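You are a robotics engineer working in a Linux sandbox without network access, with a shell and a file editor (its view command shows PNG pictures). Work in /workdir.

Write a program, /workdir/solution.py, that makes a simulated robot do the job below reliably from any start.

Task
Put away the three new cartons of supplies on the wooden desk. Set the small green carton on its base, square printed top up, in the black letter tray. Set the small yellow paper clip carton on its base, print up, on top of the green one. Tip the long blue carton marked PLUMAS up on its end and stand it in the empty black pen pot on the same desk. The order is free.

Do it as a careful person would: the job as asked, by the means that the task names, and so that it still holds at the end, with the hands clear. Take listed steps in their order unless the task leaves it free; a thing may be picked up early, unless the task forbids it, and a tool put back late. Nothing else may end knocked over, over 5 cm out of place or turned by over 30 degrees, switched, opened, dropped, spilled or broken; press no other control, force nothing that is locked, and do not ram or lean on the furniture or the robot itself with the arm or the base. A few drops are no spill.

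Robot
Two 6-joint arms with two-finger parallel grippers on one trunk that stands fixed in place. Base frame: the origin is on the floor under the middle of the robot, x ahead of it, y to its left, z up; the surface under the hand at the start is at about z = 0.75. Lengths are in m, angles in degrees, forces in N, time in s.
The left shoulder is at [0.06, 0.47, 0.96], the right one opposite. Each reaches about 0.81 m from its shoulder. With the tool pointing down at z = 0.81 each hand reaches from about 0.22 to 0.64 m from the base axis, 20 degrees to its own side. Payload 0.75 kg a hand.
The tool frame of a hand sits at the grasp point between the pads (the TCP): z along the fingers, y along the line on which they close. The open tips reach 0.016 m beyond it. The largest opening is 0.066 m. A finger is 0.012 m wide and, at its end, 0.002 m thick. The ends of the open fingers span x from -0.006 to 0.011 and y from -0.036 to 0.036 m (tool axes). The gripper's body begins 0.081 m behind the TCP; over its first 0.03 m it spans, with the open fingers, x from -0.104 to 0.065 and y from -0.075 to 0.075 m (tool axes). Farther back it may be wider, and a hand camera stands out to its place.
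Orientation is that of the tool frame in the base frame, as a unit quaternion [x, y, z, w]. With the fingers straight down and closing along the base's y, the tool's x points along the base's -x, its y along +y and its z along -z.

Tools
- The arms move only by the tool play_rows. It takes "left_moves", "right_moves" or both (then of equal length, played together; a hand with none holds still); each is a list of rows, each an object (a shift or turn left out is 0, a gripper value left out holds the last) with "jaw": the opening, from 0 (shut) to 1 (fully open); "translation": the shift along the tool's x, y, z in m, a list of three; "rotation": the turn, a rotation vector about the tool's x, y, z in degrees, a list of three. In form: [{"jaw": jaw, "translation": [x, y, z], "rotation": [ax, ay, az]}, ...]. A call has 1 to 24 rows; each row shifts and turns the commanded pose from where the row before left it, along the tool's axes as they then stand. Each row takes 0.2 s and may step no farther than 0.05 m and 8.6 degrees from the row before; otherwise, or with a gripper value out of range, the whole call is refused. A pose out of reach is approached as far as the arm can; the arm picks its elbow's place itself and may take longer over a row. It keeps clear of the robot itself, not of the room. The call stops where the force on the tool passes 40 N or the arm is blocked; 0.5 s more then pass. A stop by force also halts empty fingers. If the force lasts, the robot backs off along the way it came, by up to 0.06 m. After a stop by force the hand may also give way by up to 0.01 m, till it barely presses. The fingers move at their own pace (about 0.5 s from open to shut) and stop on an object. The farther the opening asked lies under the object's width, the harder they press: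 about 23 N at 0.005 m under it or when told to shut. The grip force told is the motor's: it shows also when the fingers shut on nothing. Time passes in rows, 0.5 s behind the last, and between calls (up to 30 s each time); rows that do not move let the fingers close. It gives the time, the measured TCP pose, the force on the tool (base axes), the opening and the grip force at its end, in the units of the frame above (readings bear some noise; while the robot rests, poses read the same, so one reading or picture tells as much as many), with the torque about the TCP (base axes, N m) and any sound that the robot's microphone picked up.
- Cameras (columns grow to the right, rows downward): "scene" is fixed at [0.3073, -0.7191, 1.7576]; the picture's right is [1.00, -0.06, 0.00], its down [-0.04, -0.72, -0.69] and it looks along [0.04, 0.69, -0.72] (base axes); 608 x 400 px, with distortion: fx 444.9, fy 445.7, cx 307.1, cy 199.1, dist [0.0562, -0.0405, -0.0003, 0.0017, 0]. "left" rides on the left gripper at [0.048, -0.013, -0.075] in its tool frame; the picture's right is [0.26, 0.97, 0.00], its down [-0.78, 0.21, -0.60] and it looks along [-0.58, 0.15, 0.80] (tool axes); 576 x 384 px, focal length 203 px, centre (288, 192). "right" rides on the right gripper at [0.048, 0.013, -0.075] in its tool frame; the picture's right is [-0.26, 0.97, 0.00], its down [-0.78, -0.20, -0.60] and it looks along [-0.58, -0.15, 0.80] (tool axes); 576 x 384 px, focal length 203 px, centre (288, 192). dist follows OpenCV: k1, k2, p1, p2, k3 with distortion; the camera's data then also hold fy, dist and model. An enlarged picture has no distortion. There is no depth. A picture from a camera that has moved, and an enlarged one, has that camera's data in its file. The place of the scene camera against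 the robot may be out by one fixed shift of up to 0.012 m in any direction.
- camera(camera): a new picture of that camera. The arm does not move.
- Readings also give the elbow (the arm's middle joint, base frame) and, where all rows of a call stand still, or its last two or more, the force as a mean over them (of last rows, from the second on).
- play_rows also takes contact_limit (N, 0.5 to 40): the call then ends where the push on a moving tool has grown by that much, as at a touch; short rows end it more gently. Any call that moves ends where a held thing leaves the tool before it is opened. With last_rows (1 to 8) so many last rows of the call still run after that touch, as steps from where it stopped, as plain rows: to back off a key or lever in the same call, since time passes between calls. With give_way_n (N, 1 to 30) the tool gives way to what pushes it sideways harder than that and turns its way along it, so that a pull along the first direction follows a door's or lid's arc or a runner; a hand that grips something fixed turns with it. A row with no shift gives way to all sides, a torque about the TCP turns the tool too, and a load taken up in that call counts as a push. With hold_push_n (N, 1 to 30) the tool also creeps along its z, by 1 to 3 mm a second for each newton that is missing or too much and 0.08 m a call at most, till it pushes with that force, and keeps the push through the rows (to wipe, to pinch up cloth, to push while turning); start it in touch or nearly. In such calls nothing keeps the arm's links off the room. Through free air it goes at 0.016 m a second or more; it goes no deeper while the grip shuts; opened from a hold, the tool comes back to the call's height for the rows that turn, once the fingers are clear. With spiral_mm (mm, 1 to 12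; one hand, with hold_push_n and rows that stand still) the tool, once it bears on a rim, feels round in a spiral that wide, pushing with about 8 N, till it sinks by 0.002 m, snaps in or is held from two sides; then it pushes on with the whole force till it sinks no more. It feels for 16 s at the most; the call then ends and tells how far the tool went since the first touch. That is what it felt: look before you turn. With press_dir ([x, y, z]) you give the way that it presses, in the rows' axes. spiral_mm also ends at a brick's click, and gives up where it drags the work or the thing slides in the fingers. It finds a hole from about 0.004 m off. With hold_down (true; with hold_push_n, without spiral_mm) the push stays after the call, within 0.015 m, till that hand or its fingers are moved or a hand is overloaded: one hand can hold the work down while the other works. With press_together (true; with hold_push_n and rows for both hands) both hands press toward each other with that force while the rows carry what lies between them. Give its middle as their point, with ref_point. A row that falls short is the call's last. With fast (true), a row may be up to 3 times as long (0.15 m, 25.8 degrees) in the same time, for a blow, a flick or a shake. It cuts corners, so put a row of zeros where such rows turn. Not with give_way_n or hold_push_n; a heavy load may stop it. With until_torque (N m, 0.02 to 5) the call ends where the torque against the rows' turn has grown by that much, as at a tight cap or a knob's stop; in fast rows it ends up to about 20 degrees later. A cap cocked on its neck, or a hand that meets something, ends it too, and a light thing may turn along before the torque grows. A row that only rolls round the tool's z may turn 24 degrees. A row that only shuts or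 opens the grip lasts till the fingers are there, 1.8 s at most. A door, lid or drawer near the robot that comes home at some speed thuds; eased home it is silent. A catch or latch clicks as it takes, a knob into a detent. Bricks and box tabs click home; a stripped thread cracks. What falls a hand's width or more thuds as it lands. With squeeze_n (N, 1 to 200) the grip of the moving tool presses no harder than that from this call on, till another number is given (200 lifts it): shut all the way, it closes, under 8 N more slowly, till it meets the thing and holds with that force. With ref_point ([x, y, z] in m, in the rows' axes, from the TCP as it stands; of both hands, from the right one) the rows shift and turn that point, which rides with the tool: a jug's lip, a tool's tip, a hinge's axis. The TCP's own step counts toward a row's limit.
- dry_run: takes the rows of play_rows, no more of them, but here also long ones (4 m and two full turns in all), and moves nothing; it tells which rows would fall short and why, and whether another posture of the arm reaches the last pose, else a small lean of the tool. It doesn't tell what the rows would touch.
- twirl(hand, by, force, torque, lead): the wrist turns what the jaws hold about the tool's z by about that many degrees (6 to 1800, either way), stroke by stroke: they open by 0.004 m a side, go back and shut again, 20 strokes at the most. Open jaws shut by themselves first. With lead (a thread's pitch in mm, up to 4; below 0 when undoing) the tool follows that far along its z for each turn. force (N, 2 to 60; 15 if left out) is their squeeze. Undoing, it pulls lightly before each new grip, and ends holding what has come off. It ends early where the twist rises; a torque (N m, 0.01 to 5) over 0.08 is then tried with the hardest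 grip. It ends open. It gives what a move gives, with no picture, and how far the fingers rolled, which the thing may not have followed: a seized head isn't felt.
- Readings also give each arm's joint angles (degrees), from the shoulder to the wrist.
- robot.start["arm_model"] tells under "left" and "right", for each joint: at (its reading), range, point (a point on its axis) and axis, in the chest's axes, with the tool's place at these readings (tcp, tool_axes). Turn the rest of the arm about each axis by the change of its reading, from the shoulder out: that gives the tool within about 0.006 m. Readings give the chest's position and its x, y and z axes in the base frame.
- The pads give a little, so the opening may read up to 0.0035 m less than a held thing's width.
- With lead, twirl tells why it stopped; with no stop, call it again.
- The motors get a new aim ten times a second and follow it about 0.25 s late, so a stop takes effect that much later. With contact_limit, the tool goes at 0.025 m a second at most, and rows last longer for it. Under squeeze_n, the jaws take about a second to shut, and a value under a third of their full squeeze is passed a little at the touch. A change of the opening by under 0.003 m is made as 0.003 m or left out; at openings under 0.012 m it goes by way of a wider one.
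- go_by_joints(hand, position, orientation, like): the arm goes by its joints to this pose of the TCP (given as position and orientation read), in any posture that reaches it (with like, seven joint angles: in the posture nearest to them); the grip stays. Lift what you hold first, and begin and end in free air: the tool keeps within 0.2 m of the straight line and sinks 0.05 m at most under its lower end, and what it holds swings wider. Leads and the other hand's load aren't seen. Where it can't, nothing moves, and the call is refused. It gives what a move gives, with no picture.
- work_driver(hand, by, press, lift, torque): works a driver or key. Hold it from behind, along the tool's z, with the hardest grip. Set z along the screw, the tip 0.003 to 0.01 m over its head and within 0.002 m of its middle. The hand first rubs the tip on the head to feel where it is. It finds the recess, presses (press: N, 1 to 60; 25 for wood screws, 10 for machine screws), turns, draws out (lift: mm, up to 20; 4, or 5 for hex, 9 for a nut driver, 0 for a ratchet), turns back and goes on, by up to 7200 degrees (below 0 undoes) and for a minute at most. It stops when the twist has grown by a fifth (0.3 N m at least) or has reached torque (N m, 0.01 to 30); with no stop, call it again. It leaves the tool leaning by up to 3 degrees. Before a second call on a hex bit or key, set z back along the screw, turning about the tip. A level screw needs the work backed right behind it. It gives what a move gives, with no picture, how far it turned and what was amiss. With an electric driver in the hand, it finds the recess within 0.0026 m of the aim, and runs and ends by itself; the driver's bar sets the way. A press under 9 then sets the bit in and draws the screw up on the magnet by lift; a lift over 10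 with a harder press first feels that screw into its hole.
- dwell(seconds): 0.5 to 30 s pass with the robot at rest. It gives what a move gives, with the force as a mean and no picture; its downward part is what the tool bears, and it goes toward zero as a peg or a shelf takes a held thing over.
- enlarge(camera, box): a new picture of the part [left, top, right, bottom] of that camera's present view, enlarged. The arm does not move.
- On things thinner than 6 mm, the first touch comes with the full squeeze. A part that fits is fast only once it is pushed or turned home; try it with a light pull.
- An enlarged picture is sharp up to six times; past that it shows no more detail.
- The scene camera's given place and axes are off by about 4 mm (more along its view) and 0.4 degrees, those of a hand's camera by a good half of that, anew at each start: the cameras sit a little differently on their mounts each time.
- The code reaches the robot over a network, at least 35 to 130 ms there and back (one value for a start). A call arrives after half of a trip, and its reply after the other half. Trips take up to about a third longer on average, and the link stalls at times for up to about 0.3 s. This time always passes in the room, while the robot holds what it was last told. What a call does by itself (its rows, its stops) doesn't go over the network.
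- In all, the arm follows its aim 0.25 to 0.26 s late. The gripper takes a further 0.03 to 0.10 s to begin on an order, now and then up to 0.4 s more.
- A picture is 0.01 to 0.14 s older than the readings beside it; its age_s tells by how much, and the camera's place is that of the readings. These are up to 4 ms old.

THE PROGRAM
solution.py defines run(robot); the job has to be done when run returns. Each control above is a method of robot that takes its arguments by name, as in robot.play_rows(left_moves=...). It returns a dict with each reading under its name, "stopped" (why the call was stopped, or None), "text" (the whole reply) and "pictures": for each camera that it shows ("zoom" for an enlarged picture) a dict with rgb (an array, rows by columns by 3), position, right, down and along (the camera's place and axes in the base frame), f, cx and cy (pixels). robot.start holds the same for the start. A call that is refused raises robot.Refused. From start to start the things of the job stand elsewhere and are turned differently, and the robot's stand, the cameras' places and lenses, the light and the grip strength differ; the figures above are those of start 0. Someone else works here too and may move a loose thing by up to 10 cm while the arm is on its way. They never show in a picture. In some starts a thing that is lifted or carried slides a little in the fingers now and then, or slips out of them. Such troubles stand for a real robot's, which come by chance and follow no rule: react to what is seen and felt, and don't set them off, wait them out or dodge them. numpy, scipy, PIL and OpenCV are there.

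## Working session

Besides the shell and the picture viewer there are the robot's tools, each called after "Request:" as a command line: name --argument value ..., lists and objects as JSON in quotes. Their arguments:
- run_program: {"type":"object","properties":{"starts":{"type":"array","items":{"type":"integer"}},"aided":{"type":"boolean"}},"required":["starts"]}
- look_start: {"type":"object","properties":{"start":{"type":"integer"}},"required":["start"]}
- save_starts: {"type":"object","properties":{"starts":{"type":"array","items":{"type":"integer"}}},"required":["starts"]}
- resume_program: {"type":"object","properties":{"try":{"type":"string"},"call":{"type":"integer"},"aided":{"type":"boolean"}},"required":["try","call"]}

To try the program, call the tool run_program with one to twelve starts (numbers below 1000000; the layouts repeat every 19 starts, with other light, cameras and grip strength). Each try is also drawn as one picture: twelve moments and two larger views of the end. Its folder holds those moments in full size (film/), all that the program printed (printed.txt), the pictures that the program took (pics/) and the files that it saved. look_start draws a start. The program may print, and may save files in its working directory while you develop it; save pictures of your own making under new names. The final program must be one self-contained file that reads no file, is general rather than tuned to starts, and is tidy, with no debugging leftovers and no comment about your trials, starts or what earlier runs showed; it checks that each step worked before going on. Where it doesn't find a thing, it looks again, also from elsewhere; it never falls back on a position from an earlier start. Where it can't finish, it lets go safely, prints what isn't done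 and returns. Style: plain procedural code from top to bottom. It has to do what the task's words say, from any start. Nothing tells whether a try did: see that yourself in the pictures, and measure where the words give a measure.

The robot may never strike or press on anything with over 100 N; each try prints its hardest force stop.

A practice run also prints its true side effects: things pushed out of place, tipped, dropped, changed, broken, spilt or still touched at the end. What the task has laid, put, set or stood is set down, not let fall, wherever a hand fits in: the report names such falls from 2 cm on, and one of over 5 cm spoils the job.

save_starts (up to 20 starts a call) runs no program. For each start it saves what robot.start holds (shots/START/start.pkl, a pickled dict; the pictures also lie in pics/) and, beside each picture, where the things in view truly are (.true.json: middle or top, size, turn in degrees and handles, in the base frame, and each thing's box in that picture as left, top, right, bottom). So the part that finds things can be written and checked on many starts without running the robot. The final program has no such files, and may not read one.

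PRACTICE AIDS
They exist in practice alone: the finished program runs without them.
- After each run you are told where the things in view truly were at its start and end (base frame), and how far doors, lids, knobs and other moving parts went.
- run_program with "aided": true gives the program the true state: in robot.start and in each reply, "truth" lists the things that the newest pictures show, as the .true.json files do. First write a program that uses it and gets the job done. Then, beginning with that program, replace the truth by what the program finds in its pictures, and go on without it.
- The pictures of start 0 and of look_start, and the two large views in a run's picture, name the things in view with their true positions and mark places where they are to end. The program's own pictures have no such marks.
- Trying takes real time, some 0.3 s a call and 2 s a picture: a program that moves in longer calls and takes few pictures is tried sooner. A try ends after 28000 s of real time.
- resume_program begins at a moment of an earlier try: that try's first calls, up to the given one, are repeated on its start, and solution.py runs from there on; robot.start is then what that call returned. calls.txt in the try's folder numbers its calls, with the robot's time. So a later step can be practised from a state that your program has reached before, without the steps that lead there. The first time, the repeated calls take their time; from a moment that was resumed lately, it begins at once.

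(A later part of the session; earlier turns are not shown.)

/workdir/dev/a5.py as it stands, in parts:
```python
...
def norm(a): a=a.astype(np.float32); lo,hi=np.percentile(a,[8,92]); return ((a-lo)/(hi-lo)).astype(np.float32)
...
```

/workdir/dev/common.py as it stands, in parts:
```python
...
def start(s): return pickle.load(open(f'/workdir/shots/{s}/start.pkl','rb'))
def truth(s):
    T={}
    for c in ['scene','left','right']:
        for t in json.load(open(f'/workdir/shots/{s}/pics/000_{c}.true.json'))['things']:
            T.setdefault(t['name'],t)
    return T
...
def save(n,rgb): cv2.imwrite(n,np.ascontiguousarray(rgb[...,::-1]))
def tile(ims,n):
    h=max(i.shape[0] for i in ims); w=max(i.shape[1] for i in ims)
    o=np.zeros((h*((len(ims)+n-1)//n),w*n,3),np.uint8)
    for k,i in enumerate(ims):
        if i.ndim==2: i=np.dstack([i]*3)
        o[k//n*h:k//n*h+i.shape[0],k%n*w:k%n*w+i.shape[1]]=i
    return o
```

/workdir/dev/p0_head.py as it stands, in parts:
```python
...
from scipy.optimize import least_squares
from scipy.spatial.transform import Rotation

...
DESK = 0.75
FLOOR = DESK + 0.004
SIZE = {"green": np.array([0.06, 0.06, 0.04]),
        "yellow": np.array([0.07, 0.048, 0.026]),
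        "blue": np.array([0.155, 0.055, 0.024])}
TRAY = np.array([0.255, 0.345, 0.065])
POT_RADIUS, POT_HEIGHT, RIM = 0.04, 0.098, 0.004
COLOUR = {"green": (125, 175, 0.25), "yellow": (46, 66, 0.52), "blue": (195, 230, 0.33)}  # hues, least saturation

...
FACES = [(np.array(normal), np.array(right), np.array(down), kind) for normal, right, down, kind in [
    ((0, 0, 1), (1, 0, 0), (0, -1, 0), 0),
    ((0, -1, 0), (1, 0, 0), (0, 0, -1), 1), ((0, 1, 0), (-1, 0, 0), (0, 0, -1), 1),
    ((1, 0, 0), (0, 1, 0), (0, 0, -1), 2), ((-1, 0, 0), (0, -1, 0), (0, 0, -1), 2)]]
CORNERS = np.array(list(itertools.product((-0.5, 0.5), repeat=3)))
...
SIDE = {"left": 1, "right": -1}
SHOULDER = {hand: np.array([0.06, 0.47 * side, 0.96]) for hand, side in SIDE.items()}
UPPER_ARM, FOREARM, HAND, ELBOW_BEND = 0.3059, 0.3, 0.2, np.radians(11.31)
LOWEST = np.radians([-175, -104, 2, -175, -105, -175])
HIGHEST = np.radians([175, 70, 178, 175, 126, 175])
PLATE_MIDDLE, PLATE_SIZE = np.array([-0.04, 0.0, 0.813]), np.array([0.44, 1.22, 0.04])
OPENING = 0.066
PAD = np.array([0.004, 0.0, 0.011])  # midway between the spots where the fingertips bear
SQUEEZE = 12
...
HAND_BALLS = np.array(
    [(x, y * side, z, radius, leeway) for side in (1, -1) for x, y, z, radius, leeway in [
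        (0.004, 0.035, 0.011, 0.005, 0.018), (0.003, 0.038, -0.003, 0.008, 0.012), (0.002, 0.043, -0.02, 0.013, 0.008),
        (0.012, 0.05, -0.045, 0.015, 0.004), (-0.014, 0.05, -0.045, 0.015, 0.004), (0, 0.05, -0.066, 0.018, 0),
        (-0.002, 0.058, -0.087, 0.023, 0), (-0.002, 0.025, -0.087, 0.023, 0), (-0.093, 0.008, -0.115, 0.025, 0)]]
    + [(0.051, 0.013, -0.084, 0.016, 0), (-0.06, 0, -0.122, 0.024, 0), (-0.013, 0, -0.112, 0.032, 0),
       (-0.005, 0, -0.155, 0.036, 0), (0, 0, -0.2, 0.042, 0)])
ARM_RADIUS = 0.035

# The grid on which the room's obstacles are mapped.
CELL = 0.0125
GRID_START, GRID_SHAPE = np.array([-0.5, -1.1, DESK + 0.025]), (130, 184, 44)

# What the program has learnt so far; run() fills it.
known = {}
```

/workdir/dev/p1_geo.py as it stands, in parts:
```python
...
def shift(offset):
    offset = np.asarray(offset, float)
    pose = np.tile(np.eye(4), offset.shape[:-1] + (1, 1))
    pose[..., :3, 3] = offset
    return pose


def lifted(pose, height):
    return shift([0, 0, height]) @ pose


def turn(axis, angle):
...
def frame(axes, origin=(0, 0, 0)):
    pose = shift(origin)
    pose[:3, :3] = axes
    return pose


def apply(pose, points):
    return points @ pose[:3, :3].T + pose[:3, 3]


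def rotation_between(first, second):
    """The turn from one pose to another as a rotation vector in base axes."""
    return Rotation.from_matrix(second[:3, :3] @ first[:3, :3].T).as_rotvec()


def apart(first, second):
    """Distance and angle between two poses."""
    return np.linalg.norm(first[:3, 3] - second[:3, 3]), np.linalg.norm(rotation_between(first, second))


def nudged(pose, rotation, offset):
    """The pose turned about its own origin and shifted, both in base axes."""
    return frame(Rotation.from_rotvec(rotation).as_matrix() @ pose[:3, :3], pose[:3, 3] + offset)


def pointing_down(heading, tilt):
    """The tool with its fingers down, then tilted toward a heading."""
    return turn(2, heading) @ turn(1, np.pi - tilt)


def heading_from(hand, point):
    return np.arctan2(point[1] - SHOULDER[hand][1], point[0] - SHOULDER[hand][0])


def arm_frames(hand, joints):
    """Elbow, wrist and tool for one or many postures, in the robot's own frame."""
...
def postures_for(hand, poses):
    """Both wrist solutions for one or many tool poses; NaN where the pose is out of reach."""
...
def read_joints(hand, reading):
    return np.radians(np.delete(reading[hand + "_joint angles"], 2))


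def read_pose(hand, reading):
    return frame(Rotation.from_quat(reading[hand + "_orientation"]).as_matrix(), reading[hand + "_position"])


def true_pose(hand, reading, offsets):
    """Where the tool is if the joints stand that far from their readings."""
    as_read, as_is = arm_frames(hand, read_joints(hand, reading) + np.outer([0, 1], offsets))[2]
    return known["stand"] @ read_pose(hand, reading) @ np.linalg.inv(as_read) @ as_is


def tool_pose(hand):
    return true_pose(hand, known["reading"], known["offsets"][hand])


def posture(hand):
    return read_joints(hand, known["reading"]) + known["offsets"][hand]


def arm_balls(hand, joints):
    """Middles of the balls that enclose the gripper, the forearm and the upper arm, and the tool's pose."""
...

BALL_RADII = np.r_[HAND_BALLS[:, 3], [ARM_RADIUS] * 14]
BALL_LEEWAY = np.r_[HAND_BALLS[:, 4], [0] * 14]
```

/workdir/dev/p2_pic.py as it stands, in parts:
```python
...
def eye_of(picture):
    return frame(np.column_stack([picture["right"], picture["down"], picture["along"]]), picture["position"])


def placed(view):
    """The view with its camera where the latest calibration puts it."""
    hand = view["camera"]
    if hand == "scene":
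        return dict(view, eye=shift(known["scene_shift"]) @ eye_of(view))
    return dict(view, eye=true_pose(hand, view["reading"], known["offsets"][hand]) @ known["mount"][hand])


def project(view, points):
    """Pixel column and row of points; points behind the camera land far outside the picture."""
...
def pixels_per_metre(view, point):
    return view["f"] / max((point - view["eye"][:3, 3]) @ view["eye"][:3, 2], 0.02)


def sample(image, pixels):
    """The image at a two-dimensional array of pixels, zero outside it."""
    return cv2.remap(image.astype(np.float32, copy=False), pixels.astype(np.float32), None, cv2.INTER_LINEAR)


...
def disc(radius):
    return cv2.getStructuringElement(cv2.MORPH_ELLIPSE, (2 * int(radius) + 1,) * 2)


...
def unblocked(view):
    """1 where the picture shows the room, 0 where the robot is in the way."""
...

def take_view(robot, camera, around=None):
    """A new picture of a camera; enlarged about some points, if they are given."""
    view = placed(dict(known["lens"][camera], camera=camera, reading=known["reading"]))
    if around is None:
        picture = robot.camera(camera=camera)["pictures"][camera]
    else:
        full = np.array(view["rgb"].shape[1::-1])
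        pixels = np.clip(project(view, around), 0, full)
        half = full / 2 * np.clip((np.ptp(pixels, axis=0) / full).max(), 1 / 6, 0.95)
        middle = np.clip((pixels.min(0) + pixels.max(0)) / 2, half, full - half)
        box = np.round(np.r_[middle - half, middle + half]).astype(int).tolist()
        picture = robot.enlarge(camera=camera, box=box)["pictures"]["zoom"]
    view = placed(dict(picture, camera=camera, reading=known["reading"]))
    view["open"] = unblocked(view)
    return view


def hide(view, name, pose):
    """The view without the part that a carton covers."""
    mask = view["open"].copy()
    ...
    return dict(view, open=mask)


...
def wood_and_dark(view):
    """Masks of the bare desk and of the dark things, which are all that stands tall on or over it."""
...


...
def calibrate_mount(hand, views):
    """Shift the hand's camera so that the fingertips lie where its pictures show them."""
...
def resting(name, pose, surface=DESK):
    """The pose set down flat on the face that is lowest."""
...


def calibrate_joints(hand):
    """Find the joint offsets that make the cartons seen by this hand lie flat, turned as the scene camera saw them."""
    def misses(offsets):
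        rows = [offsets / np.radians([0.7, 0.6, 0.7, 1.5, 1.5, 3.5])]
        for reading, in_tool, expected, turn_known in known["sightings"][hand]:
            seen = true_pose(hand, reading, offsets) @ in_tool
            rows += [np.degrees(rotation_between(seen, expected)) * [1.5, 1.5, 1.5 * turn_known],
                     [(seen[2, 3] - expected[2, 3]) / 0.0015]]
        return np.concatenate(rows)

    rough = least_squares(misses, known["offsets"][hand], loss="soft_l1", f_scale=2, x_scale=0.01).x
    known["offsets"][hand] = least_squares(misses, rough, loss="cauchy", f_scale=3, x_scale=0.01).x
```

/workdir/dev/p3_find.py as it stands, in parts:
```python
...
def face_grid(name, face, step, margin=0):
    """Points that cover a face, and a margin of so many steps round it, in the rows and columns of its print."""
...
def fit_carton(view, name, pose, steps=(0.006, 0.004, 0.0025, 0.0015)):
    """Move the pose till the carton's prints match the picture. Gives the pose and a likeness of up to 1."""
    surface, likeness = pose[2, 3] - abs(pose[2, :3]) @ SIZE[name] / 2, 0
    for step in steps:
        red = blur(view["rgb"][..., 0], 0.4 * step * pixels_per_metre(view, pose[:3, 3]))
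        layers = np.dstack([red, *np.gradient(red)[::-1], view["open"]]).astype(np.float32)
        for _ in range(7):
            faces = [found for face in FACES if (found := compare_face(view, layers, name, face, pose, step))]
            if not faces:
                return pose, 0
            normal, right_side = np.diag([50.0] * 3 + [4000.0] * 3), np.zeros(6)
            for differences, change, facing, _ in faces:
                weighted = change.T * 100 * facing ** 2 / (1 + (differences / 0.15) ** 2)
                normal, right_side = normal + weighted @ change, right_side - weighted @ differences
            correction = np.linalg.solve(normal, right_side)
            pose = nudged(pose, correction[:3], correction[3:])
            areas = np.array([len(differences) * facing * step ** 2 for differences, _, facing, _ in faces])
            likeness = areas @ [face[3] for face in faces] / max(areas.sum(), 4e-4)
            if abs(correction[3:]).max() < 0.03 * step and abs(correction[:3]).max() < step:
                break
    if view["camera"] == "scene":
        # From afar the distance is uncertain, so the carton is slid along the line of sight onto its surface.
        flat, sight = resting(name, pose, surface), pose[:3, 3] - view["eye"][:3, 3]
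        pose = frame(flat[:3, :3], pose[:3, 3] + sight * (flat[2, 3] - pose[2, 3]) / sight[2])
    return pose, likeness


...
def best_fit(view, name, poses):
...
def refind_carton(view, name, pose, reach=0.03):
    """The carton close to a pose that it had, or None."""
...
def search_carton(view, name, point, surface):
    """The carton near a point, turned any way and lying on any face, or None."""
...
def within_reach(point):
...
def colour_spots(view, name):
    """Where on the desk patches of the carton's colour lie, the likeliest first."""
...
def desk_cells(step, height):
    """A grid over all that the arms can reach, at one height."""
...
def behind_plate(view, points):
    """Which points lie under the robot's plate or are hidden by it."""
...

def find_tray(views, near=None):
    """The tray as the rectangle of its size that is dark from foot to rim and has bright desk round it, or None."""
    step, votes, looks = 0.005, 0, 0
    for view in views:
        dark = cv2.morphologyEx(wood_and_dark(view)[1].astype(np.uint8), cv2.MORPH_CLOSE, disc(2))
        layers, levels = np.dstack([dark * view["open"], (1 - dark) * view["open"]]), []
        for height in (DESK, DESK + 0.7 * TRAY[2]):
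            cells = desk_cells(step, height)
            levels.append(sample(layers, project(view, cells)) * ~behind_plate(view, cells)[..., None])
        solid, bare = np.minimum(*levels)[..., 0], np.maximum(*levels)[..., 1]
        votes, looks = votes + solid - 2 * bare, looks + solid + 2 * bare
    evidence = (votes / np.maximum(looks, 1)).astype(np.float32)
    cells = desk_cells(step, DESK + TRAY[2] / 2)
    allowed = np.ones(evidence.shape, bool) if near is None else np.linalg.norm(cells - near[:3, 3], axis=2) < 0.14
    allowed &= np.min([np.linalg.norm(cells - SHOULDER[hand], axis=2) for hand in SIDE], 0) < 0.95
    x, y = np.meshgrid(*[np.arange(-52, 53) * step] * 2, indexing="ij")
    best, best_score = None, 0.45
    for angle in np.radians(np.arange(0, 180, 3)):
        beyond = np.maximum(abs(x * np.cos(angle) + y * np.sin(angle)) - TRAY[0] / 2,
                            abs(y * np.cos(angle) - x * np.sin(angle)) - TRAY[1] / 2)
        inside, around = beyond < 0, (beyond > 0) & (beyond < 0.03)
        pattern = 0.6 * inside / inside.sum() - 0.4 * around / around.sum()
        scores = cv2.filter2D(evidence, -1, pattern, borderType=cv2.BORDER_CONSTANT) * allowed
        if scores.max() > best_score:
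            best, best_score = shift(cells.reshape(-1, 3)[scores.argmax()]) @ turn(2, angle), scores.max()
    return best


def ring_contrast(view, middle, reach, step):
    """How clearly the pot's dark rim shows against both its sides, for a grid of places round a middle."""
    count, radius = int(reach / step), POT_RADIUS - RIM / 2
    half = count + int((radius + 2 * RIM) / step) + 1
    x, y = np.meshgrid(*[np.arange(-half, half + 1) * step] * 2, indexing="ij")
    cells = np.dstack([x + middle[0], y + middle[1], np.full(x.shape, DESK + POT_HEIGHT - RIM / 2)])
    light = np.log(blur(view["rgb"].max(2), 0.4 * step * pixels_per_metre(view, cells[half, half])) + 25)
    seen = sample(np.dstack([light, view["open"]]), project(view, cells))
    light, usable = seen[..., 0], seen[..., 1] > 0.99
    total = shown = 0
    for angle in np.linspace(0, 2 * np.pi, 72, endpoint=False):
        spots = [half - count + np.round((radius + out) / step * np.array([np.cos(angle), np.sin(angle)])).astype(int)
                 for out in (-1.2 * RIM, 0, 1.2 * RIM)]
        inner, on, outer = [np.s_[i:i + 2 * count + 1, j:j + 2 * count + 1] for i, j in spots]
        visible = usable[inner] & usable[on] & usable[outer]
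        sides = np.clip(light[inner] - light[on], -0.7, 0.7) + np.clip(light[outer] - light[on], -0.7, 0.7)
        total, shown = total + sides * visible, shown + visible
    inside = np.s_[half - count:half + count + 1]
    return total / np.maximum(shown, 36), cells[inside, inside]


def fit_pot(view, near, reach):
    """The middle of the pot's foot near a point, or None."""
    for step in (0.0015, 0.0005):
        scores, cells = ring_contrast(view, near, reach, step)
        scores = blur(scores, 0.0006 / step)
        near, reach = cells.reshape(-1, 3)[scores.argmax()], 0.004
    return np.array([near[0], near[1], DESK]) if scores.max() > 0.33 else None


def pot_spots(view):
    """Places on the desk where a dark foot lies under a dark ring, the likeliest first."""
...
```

```bash
cd /workdir; ls runs/*/ | head -80; ls shots/0 shots/0/pics; cat dev/probe4.py; cat dev/probe3.py; python3 -c "
import json;print(json.dumps(json.load(open('shots/1/pics/000_scene.true.json')))[:3500])"
```

```text
runs/002_start0/:
calls.txt
film.png
log.pkl
printed.txt
solution.py

runs/003_start0/:
calls.txt
film.png
log.pkl
printed.txt
solution.py

runs/003_start1/:
calls.txt
film.png
log.pkl
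printed.txt
solution.py

runs/003_start8/:
calls.txt
film.png
log.pkl
printed.txt
solution.py

runs/003_start9/:
calls.txt
film.png
log.pkl
printed.txt
solution.py

runs/004_start10/:
calls.txt
film.png
printed.txt
solution.py

runs/004_start12/:
calls.txt
film.png
printed.txt
solution.py

runs/004_start13/:
calls.txt
film.png
printed.txt
solution.py

runs/004_start16/:
calls.txt
film.png
printed.txt
solution.py

runs/004_start2/:
calls.txt
film.png
printed.txt
solution.py

runs/004_start3/:
calls.txt
film.png
printed.txt
solution.py

runs/004_start4/:
calls.txt
film.png
printed.txt
solution.py

runs/004_start5/:
calls.txt
film.png
shots/0:
pics
start.pkl

shots/0/pics:
000_left.json
000_left.png
000_left.true.json
000_right.json
000_right.png
000_right.true.json
000_scene.json
000_scene.png
000_scene.true.json
import pickle
def run(robot):
    LOG=[]
    P=robot.start['pictures']['scene']; h='right'
    c=np.array([0.42,-0.22,0.95]); v=c+[0,0,.08]-P['position']; v/=np.linalg.norm(v)
    r=np.cross(v,[0,0,1]); r/=np.linalg.norm(r); d=np.cross(v,r)
    robot.go_by_joints(hand='left',position=[0.2,0.47,1.0],orientation=[0,1,0,0])
    for name,x in (('side',-r),('front',-v),('back',v),('side2',r)):
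      for p in ([0.45,-0.2,0.95],[0.45,-0.1,1.0],[0.35,-0.15,0.95]):
        X=frame(np.c_[x,np.cross(d,x),d],p); qs=ik(h,X)
        if not qs: continue
        try: a=robot.go_by_joints(hand=h,position=p,orientation=Rot.from_matrix(X[:3,:3]).as_quat().tolist(),like=np.degrees(np.insert(qs[0],2,0)).tolist())
        except robot.Refused as e: print(name,e); continue
        w=np.array(p)-0.09*d-P['position']; u,t=P['f']*(w@P['right'])/(w@P['along'])+P['cx'],P['f']*(w@P['down'])/(w@P['along'])+P['cy']
        u=int(np.clip(u,120,488)); t=int(np.clip(t,80,320))
        LOG.append((name,a,robot.enlarge(camera='scene',box=[u-120,t-80,u+120,t+80]))); break
    pickle.dump(LOG,open('log.pkl','wb'))
import pickle
LOG=[]
def run(robot):
    T={t['name']:t for t in robot.start['truth']}
    def go(h,X):
        qs=ik(h,X)
        if not qs: return False
        q=min(qs,key=lambda q:abs(q[3]))
        try: r=robot.go_by_joints(hand=h,position=X[:3,3].tolist(),orientation=Rot.from_matrix(X[:3,:3]).as_quat().tolist(),like=np.degrees(np.insert(q,2,0)).tolist())
        except robot.Refused as e: print('refused',e); return False
        return r['stopped'] is None
    LOG.append(dict(kind='start',r=robot.start))
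    for h in SIDE: go(h,down([0.2,0.47*SIDE[h],1.0],0))
    r=robot.camera(camera='scene'); P=r['pictures']['scene']; LOG.append(dict(kind='scene',r=r))
    for t in r['truth']: T[t['name']]=t
    for n in ['eyelet box','paper clip box','pen box','pen pot','letter tray']:
        if n not in T: continue
        d=np.array(T[n]['centre'])-P['position']; x=P['f']*(d@P['right'])/(d@P['along'])+P['cx']; y=P['f']*(d@P['down'])/(d@P['along'])+P['cy']; w=51 if n!='letter tray' else 120
        x=int(np.clip(x,w,608-w)); y=int(np.clip(y,w*2//3,400-w*2//3))
        LOG.append(dict(kind='szoom',n=n,r=robot.enlarge(camera='scene',box=[x-w,y-w*2//3,x+w,y+w*2//3])))
    pickle.dump(LOG,open('log.pkl','wb'))
{"time_s": 0.0, "things": [{"name": "eyelet box", "centre": [0.302, -0.283, 0.77], "size": [0.06, 0.06, 0.04], "yaw": -70.0, "tilt": 0, "foot_top_z": [0.75, 0.79], "box": [264, 259, 297, 293]}, {"name": "letter tray", "centre": [0.698, -0.33, 0.782], "size": [0.255, 0.345, 0.065], "yaw": 89.0, "tilt": 0, "foot_top_z": [0.75, 0.815], "box": [322, 168, 462, 271]}, {"name": "paper clip box", "centre": [0.251, -0.515, 0.763], "size": [0.07, 0.048, 0.026], "yaw": 148.0, "tilt": 0, "foot_top_z": [0.75, 0.776], "box": [313, 338, 350, 371]}, {"name": "pen box", "centre": [0.591, 0.169, 0.762], "size": [0.155, 0.055, 0.024], "yaw": 73.0, "tilt": 0, "foot_top_z": [0.75, 0.774], "box": [250, 153, 278, 182]}, {"name": "pen pot", "centre": [0.752, 0.212, 0.799], "size": [0.08, 0.08, 0.098], "yaw": -179.0, "tilt": 0, "foot_top_z": [0.75, 0.848], "box": [278, 124, 300, 157]}, {"name": "notepad", "centre": [0.365, -0.052, 0.754], "size": [0.21, 0.297, 0.008], "yaw": -13.0, "tilt": 0, "foot_top_z": [0.75, 0.758], "box": [220, 189, 302, 272]}, {"name": "desk phone zero key", "centre": [0.576, -0.089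, 0.788], "handles": [[0.576, -0.089, 0.79]], "moves": "slides", "axis": [0.27, -0.06, -0.96], "now": -0.0, "shut_open": [0.0, 0.002], "box": [305, 191, 311, 197]}, {"name": "handset", "centre": [0.633, -0.001, 0.816], "size": [0.046, 0.179, 0.038], "yaw": -103.0, "tilt": 16, "foot_top_z": [0.773, 0.859], "handles": [[0.63, 0.0, 0.824]], "box": [278, 153, 327, 189]}, {"name": "desk phone nine key", "centre": [0.59, -0.113, 0.794], "handles": [[0.59, -0.113, 0.795]], "moves": "slides", "axis": [0.27, -0.06, -0.96], "now": -0.0, "shut_open": [0.0, 0.002], "box": [313, 191, 319, 197]}, {"name": "computer mouse", "centre": [0.363, 0.299, 0.769], "size": [0.063, 0.112, 0.038], "yaw": -101.0, "tilt": 0, "foot_top_z": [0.75, 0.788]}, {"name": "desk phone", "centre": [0.625, -0.065, 0.793], "size": [0.19, 0.2, 0.086], "yaw": -103.0, "tilt": 0, "foot_top_z": [0.75, 0.836], "box": [276, 153, 354, 218]}]}
```

View /workdir/start0/pics/000_scene.png

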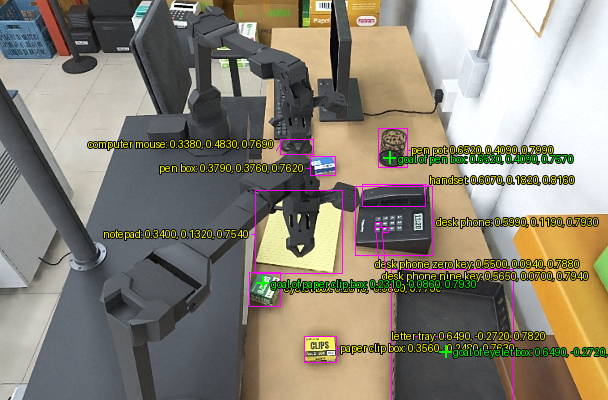

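```bash
cd /workdir/dev; python3 -c "
import common as C,cv2
ims=[]
for s in range(19):
    im=C.start(s)['pictures']['scene']['rgb'].copy(); cv2.putText(im,str(s),(5,30),0,1,(255,0,0),2); ims.append(cv2.resize(im,None,fx=.66,fy=.66,interpolation=cv2.INTER_AREA))
C.save('../m.png',C.tile(ims,5))"
```

```text
(no output)
```

View /workdir/m.png

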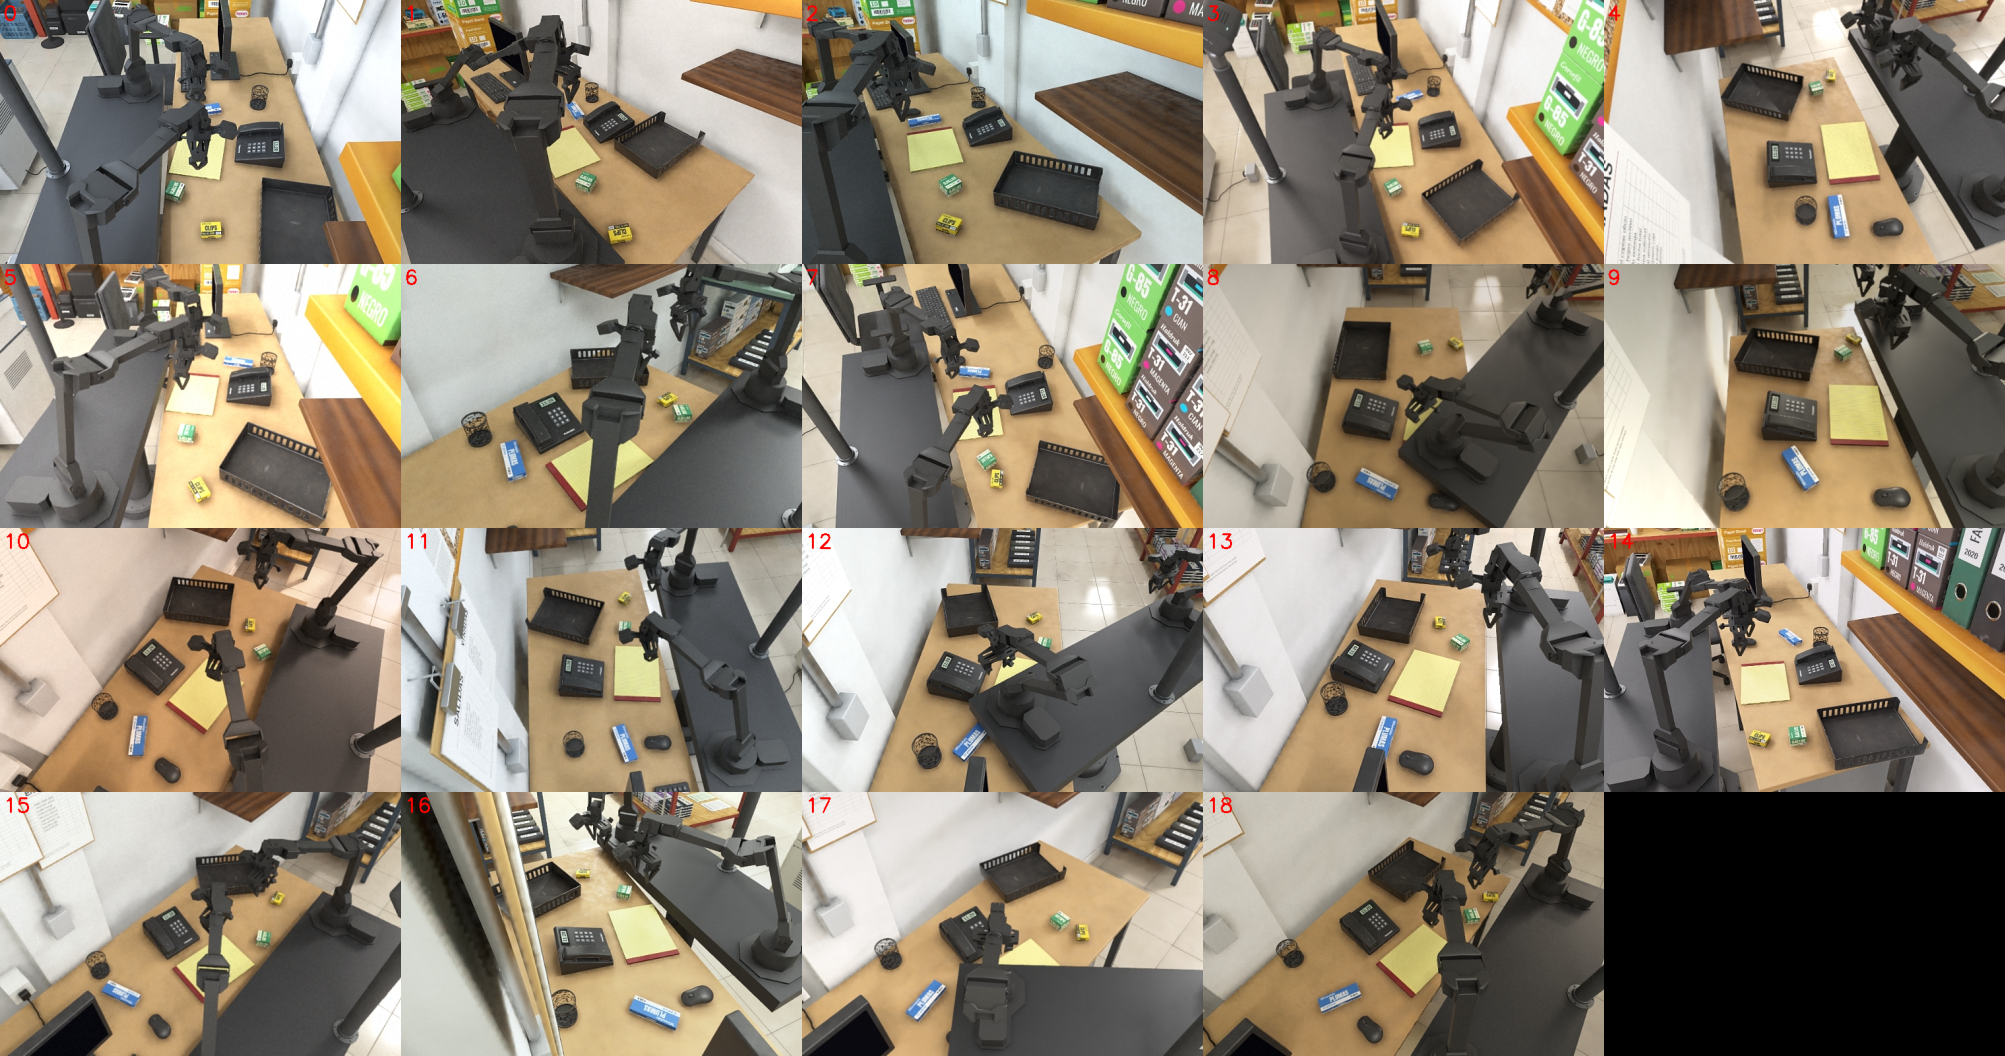

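```bash
cd /workdir/dev; python3 -c "
import common as C,numpy as np
S={'L':np.array([.06,.47]),'R':np.array([.06,-.47])}
for s in range(19):
    T=C.truth(s); o=f'{s:2d} '
    for n,k in (('eyelet box','G'),('paper clip box','Y'),('letter tray','T'),('pen box','B'),('pen pot','P')):
        if n not in T: o+=f'{k} ?  '; continue
        c=np.array(T[n]['centre'][:2]); h=min(S,key=lambda h:np.linalg.norm(c-S[h])); o+=f'{k}({c[0]:.2f},{c[1]:.2f},{T[n][\"yaw\"]:.0f}){h}{np.linalg.norm(c-S[h]):.2f} '
    print(o)
"; cat ../runs/005_start6/calls.txt | head -20; cat ../runs/005_start6/printed.txt | head
```

```text
 0 G(0.23,-0.09,67)R0.42 Y(0.36,-0.25,-1)R0.37 T(0.65,-0.27,-13)R0.62 B(0.38,0.38,9)L0.33 P(0.65,0.41,12)L0.60 
 1 G(0.30,-0.28,-70)R0.31 Y(0.25,-0.52,148)R0.20 T(0.70,-0.33,89)R0.65 B(0.59,0.17,73)L0.61 P(0.75,0.21,-179)L0.74 
 2 G(0.38,-0.12,15)R0.48 Y(0.32,-0.28,-47)R0.32 T(0.69,-0.30,45)R0.66 B(0.42,0.41,175)L0.37 P(0.74,0.47,62)L0.68 
 3 G(0.27,-0.18,13)R0.36 Y(0.28,-0.40,155)R0.23 T(0.57,-0.35,106)R0.52 B(0.56,0.40,9)L0.50 P(0.71,0.41,166)L0.65 
 4 G(0.47,-0.28,-178)R0.45 Y(0.37,-0.35,70)R0.33 T(0.73,-0.33,-123)R0.69 B(0.59,0.36,-100)L0.54 P(0.71,0.31,-105)L0.67 
 5 G(0.33,-0.13,-95)R0.44 Y(0.40,-0.37,-57)R0.36 T(0.67,-0.27,64)R0.64 B(0.55,0.41,-11)L0.49 P(0.70,0.35,-176)L0.65 
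 6 G(0.26,-0.24,137)R0.30 Y(0.35,-0.29,82)R0.35 T(0.69,-0.29,137)R0.65 B(0.56,0.33,156)L0.52 P(0.74,0.35,134)L0.69 
 7 G(0.34,-0.12,-157)R0.44 Y(0.36,-0.21,72)R0.39 T(0.66,-0.31,-121)R0.62 B(0.39,0.39,159)L0.34 P(0.77,0.37,9)L0.72 
 8 G(0.46,0.05,58)L0.58 Y(0.35,-0.07,169)R0.50 T(0.68,0.27,-143)L0.65 B(0.18,0.72,13)L0.27 P(0.34,0.83,-165)L0.46 
 9 G(0.32,-0.26,31)R0.34 Y(0.23,-0.36,-54)R0.21 T(0.62,-0.28,-109)R0.59 B(0.59,0.30,-65)L0.56 P(0.80,0.37,-16)L0.75 
10 G(0.25,-0.29,53)R0.26 Y(0.35,-0.43,108)R0.30 T(0.65,-0.47,-75)R0.59 B(0.59,0.28,113)L0.56 P(0.76,0.24,105)L0.73 
11 G(0.38,-0.24,78)R0.40 Y(0.35,-0.45,-130)R0.30 T(0.68,-0.34,66)R0.63 B(0.46,0.35,104)L0.41 P(0.66,0.35,-19)L0.61 
12 G(0.30,0.12,129)L0.43 Y(0.49,0.02,92)L0.62 T(0.73,0.28,68)L0.70 B(0.07,0.64,-71)L0.17 P(0.11,0.79,-58)L0.33 
13 G(0.34,-0.18,141)R0.40 Y(0.44,-0.31,-81)R0.41 T(0.68,-0.32,-4)R0.64 B(0.56,0.35,87)L0.52 P(0.77,0.25,-125)L0.74 
14 G(0.47,-0.36,85)R0.42 Y(0.33,-0.33,-34)R0.30 T(0.73,-0.41,89)R0.67 B(0.60,0.37,110)L0.55 P(0.74,0.25,-164)L0.72 
15 G(0.27,-0.22,114)R0.32 Y(0.35,-0.49,101)R0.29 T(0.64,-0.46,136)R0.58 B(0.57,0.39,13)L0.52 P(0.73,0.36,105)L0.68 
16 G(0.27,-0.14,-133)R0.39 Y(0.37,-0.38,-30)R0.33 T(0.64,-0.33,101)R0.60 B(0.50,0.42,-54)L0.45 P(0.76,0.29,133)L0.73 
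17 G(0.46,0.19,43)L0.49 Y(0.40,0.10,180)L0.50 T(0.77,0.35,32)L0.72 B(0.07,0.70,-31)L0.23 P(0.25,0.87,175)L0.45 
18 G(0.29,-0.17,-47)R0.38 Y(0.27,-0.34,30)R0.25 T(0.71,-0.25,-6)R0.68 B(0.52,0.47,-120)L0.46 P(0.81,0.46,-122)L0.75 
1 2.4 s go_by_joints
2 4.3 s go_by_joints
3 4.4 s camera
4 4.5 s enlarge
5 4.5 s enlarge
6 4.6 s enlarge
7 4.7 s enlarge
8 4.8 s enlarge
```

```bash
cd /workdir/dev; rm -f tex.pkl ../m0.png ../m1.png ../m2.png ../m3.png
python3 - <<'EOF'
import re
s=open('p0_head.py').read()
s=s.replace('''# What the program has learnt so far; run() fills it.
known = {}

''','''# Where the hands look from: degrees toward their own side, and tilt. The first three are always used.
LOOKOUTS = [(-45, 30), (35, 30), (-5, 30), (15, -15), (-35, -15), (-75, 5), (70, -10)]
CARRY_HEIGHT = DESK + 0.125
TOO_COSTLY = 120

# What the program has learnt so far; run() fills it.
known = {}


class Trouble(Exception):
    """A step did not work."""

''')
s=s.replace('''COLOUR = {''','''DESTINATION = {"green": "tray", "yellow": "green", "blue": "pot"}
COLOUR = {''').replace('"green": (125, 175, 0.25)','"green": (95, 175, 0.22)')
open('p0_head.py','w').write(s)

s=open('p2_pic.py').read()
s=s.replace('eye=shift(known["scene_shift"]) @ eye_of(view))','eye=eye_of(view))')
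s=s[:s.index('def calibrate_joints')]+'''def calibrate_joints(hand):
    """Find the joint offsets with which the cartons that this hand has seen lie flat and stay where they are."""
    sightings = known["sightings"][hand]

    def seen_with(offsets):
        return [true_pose(hand, reading, offsets) @ in_tool for _, reading, in_tool in sightings]

    before = seen_with(known["offsets"][hand])
    unmoved = [i for i in range(1, len(before))
               if sightings[i - 1][0] == sightings[i][0] and np.less(apart(*before[i - 1:i + 1]), [0.025, 0.15]).all()]

    def misses(offsets):
        rows, poses = [offsets / np.radians([0.7, 0.7, 0.8, 1.5, 1.5, 3.5])], seen_with(offsets)
        for (name, _, _), pose in zip(sightings, poses):
            flat = resting(name, pose)
            rows += [rotation_between(pose, flat) / 0.01, [(pose[2, 3] - flat[2, 3]) / 0.0015]]
        for i in unmoved:
            rows += [rotation_between(poses[i - 1], poses[i])[2:] / 0.01, (poses[i] - poses[i - 1])[:3, 3] / 0.0015]
        return np.concatenate(rows)

    rough = least_squares(misses, known["offsets"][hand], loss="soft_l1", f_scale=2, x_scale=0.01).x
    known["offsets"][hand] = least_squares(misses, rough, loss="cauchy", f_scale=3, x_scale=0.01).x

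'''
s=s.replace('''def take_view(robot, camera, around=None):
    """A new picture of a camera; enlarged about some points, if they are given."""
    view = placed(dict(known["lens"][camera], camera=camera, reading=known["reading"]))
    if around is None:
        picture = robot.camera(camera=camera)["pictures"][camera]
    else:
        full = np.array(view["rgb"].shape[1::-1])
        pixels = np.clip(project(view, around), 0, full)
        half = full / 2 * np.clip((np.ptp(pixels, axis=0) / full).max(), 1 / 6, 0.95)
        middle = np.clip((pixels.min(0) + pixels.max(0)) / 2, half, full - half)
        box = np.round(np.r_[middle - half, middle + half]).astype(int).tolist()
        picture = robot.enlarge(camera=camera, box=box)["pictures"]["zoom"]
    view = placed(dict(picture, camera=camera, reading=known["reading"]))
    view["open"] = unblocked(view)
    return view
''','''def view_from(camera, picture):
    view = placed(dict(picture, camera=camera, reading=known["reading"]))
    return dict(view, open=unblocked(view))


def take_view(robot, camera):
    return view_from(camera, robot.camera(camera=camera)["pictures"][camera])


def take_close_up(robot, camera, point, radius):
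    """An enlarged picture of what lies within a radius of a point."""
    view = view_from(camera, known["lens"][camera])
    full = np.array(view["rgb"].shape[1::-1])
    half = full / 2 * np.clip(2 * radius * pixels_per_metre(view, point) / full[1], 1 / 6, 0.95)
    middle = np.clip(project(view, point), half, full - half)
    box = np.round(np.r_[middle - half, middle + half]).astype(int).tolist()
    return view_from(camera, robot.enlarge(camera=camera, box=box)["pictures"]["zoom"])
''')
open('p2_pic.py','w').write(s)

s=open('p3_find.py').read()
a=s.index('def find_tray'); b=s.index('def ring_contrast')
s=s[:a]+'''def tray_contrast(view, poses, width):
    """For each pose of the tray, how much of its outline is dark inside and bright outside, over a width."""
    dark = wood_and_dark(view)[1].astype(np.uint8)
    dark = cv2.morphologyEx(dark, cv2.MORPH_CLOSE, disc(1 + 0.008 * pixels_per_metre(view, poses[:, :3, 3].mean(0))))
    layers, along, scores = np.dstack([dark, view["open"]]).astype(np.float32), np.linspace(-0.45, 0.45, 9)[:, None], 0
    for out, top in (((1, 0, 0), 1), ((-1, 0, 0), 1), ((0, 1, 0), 1), ((0, -1, 0), 0.3)):
        edge = (np.array(out) / 2 + along * np.cross(out, [0, 0, 1])) * TRAY
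        points, outward = edge @ poses[:, :3, :3].swapaxes(1, 2) + poses[:, None, :3, 3], poses[:, None, :3, :3] @ out
        points[..., 2] = DESK + top * TRAY[2] * (((view["eye"][:3, 3] - points) * outward).sum(2) < 0)
        for offset in (width / 3, width):
            inner, outer = (sample(layers, project(view, points + side * offset * outward)) for side in (-1, 1))
            scores += ((inner - outer)[..., 0] * inner[..., 1] * outer[..., 1]).mean(1) / 8
    return scores


def fit_tray(views, near, reach):
    """The tray's pose within a reach of another, and how well it fits; what the pictures leave open stays as it was."""
    pose = near
    for span, step, turns in ((reach, 0.015, np.arange(-24, 25, 6)), (0.016, 0.004, np.arange(-4.5, 5, 1.5))):
        steps = np.arange(-round(span / step), round(span / step) + 1) * step
        x, y, angle = (grid.ravel() for grid in np.meshgrid(steps, steps, np.radians(turns)))
        poses = shift(np.column_stack([x, y, 0 * x])) @ pose @ turn(2, angle)
        scores = np.mean([tray_contrast(view, poses, 3 * step) for view in views], 0)
        change = np.linalg.norm((poses - near)[:, :3] * [0.15, 0, 0, 1], axis=(1, 2))
        best = np.argmax(scores - 0.4 * change)
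        pose = poses[best]
    return pose, scores[best]


def search_tray(views):
    """The tray anywhere on the desk, or None."""
    cells, dark, bright = desk_cells(0.025, DESK), 0, 0
    for view in views:
        mask, pixels, shown = wood_and_dark(view)[1], project(view, cells), ~behind_plate(view, cells)
        dark, bright = (total + sample(part * view["open"], pixels) * shown
                        for total, part in ((dark, mask), (bright, ~mask)))
    middles = [cell for cell in cells[cv2.erode(np.uint8(dark > 2 * bright), disc(2)) > 0] if within_reach(cell)]
    if not middles:
        return None
    poses = (shift(middles)[:, None] @ turn(2, np.radians(np.arange(0, 360, 15)))).reshape(-1, 4, 4)
    pose = fit_tray(views, poses[np.argmax(sum(tray_contrast(view, poses, 0.06) for view in views))], 0.03)[0]
    return pose if max(fit_tray([view], pose, 0.03)[1] for view in views) > 0.45 else None


'''+s[b:]
s=s.replace('''    """The middle of the pot's foot near a point, or None."""''','''    """The pose of the pot's foot near a point, or None."""''').replace('return np.array([near[0], near[1], DESK]) if','return shift([near[0], near[1], DESK]) if')
s=s.replace('''    if view["camera"] == "scene":
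        # From afar''','''    if np.linalg.norm(pose[:3, 3] - view["eye"][:3, 3]) > 0.35:
        # From afar''')
open('p3_find.py','w').write(s.rstrip()+'\n\n')
s=open('p1_geo.py').read()
s=s[:s.index('BALL_RADII = ')].rstrip()+'\n\n'
open('p1_geo.py','w').write(s)
s=open('p0_head.py').read()
s=s.replace('ARM_RADIUS = 0.035\n','''# Seven more balls each enclose the forearm and the upper arm.
BALL_RADII, BALL_LEEWAY = np.r_[HAND_BALLS[:, 3], [0.035] * 14], np.r_[HAND_BALLS[:, 4], [0] * 14]
''')
open('p0_head.py','w').write(s)
EOF
cat > p4_room.py <<'EOF'

# ---------------------------------------------------------------- keeping clear of things

def box_distance(points, pose, size):
    beyond = abs((points - pose[:3, 3]) @ pose[:3, :3]) - size / 2
    return np.linalg.norm(np.maximum(beyond, 0), axis=-1) + np.minimum(beyond.max(-1), 0)


def post_distance(points, middle, radius, top):
    out, up = np.linalg.norm(points[..., :2] - middle[:2], axis=-1) - radius, points[..., 2] - top
    return np.hypot(np.maximum(out, 0), np.maximum(up, 0)) + np.minimum(np.maximum(out, up), 0)


def outside_tray(points):
    """How far points lie outside the tray's walls, seen from above; negative inside them."""
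    tray = known["poses"]["tray"]
    return (abs((points - tray[:3, 3]) @ tray[:3, :2]) - TRAY[:2] / 2).max(-1)


def distance_to(name, points):
    pose = known["poses"][name]
    if name == "tray":
        return np.hypot(outside_tray(points), np.maximum(points[..., 2] - DESK - TRAY[2], 0))
    if name == "pot":
        return post_distance(points, pose[:3, 3], POT_RADIUS, DESK + POT_HEIGHT)
    return box_distance(points, pose, SIZE[name])


def map_room():
    """Map the bare desk, and the distance to all that looks dark from every side or lies beyond the desk."""
    ground = desk_cells(CELL, DESK)
    cells = ground[:, :, None] + np.outer(GRID_START[2] - DESK + CELL * np.arange(GRID_SHAPE[2]), [0, 0, 1])
    flat, empty, shown, wooden = cells.reshape(len(cells), -1, 3), False, {}, 0
    for view in map(placed, known["views"]):
        wood, dark = wood_and_dark(view)
        dark = cv2.morphologyEx(np.uint8(dark), cv2.MORPH_OPEN, disc(1))
        room = cv2.distanceTransform((1 - dark) * view["open"], cv2.DIST_L2, 3) / view["f"]
        seen = sample(np.dstack([room, view["open"]]), project(view, flat))
        doubt = 0.012 if view["camera"] == "scene" else 0.025 if known["sightings"][view["camera"]] else 0.06
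        empty |= seen[..., 0] > doubt + 0.005 / np.linalg.norm(flat - view["eye"][:3, 3], axis=2)
        shown[view["camera"]] = shown.get(view["camera"], False) | (seen[..., 1] > 0.5)
        wooden += sample((2.0 * wood - 1) * view["open"], project(view, ground)) / doubt
    solid = (~empty & (sum(shown.values()) > 1)).reshape(cells.shape[:3])
    solid &= ~(abs(cells - PLATE_MIDDLE)[..., :2] < PLATE_SIZE[:2] / 2 + 0.03).all(-1)
    if "tray" in known["poses"]:
        solid &= (outside_tray(cells) > 0.04) | (cells[..., 2] > DESK + 0.3)
    if "pot" in known["poses"]:
        solid &= distance_to("pot", cells) > 0.05
    labels = ndimage.label(ndimage.binary_opening(wooden > 0, iterations=2))[0]
    desk = np.isin(labels, 1 + np.nonzero(np.bincount(labels.ravel())[1:] > 0.02 / CELL ** 2)[0])
    over = np.uint8(desk | (abs(ground - PLATE_MIDDLE)[..., :2] < PLATE_SIZE[:2] / 2 + 0.12).all(-1))
    cv2.fillConvexPoly(over, cv2.convexHull(cv2.findNonZero(over)), 1)
    solid = ndimage.binary_opening(solid) | (cv2.dilate(over, disc(3)) == 0)[..., None]
    known["room"] = CELL * (ndimage.distance_transform_edt(~solid) - ndimage.distance_transform_edt(solid))
    known["bare"] = CELL * ndimage.distance_transform_edt(desk)


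def short_of(value, wanted):
    """A cost that is 0 from the wanted value upward and 1 at zero."""
    return np.maximum(1 - value / wanted, 0) ** 2


def crowding(hand, joints, handled=None, load=np.zeros((0, 3))):
    """A cost for how close the arm, and points that it carries, come to things other than the one handled."""
    balls, tool = arm_balls(hand, joints)
    points = np.concatenate([load @ tool[:, :3, :3].swapaxes(1, 2) + tool[:, None, :3, 3], balls], 1)
    radii = np.r_[np.zeros(len(load)), BALL_RADII - BALL_LEEWAY]
    other = "left" if hand == "right" else "right"
    gaps = [points[..., 2] - DESK, box_distance(points, known["stand"] @ shift(PLATE_MIDDLE), PLATE_SIZE),
            KDTree(arm_balls(other, posture(other))[0]).query(points, distance_upper_bound=0.15)[0] - 0.06]
    gaps += [distance_to(name, points) for name in known["poses"] if name != handled]
    gaps = np.min(gaps, 0)
    for shoulder in SHOULDER.values():
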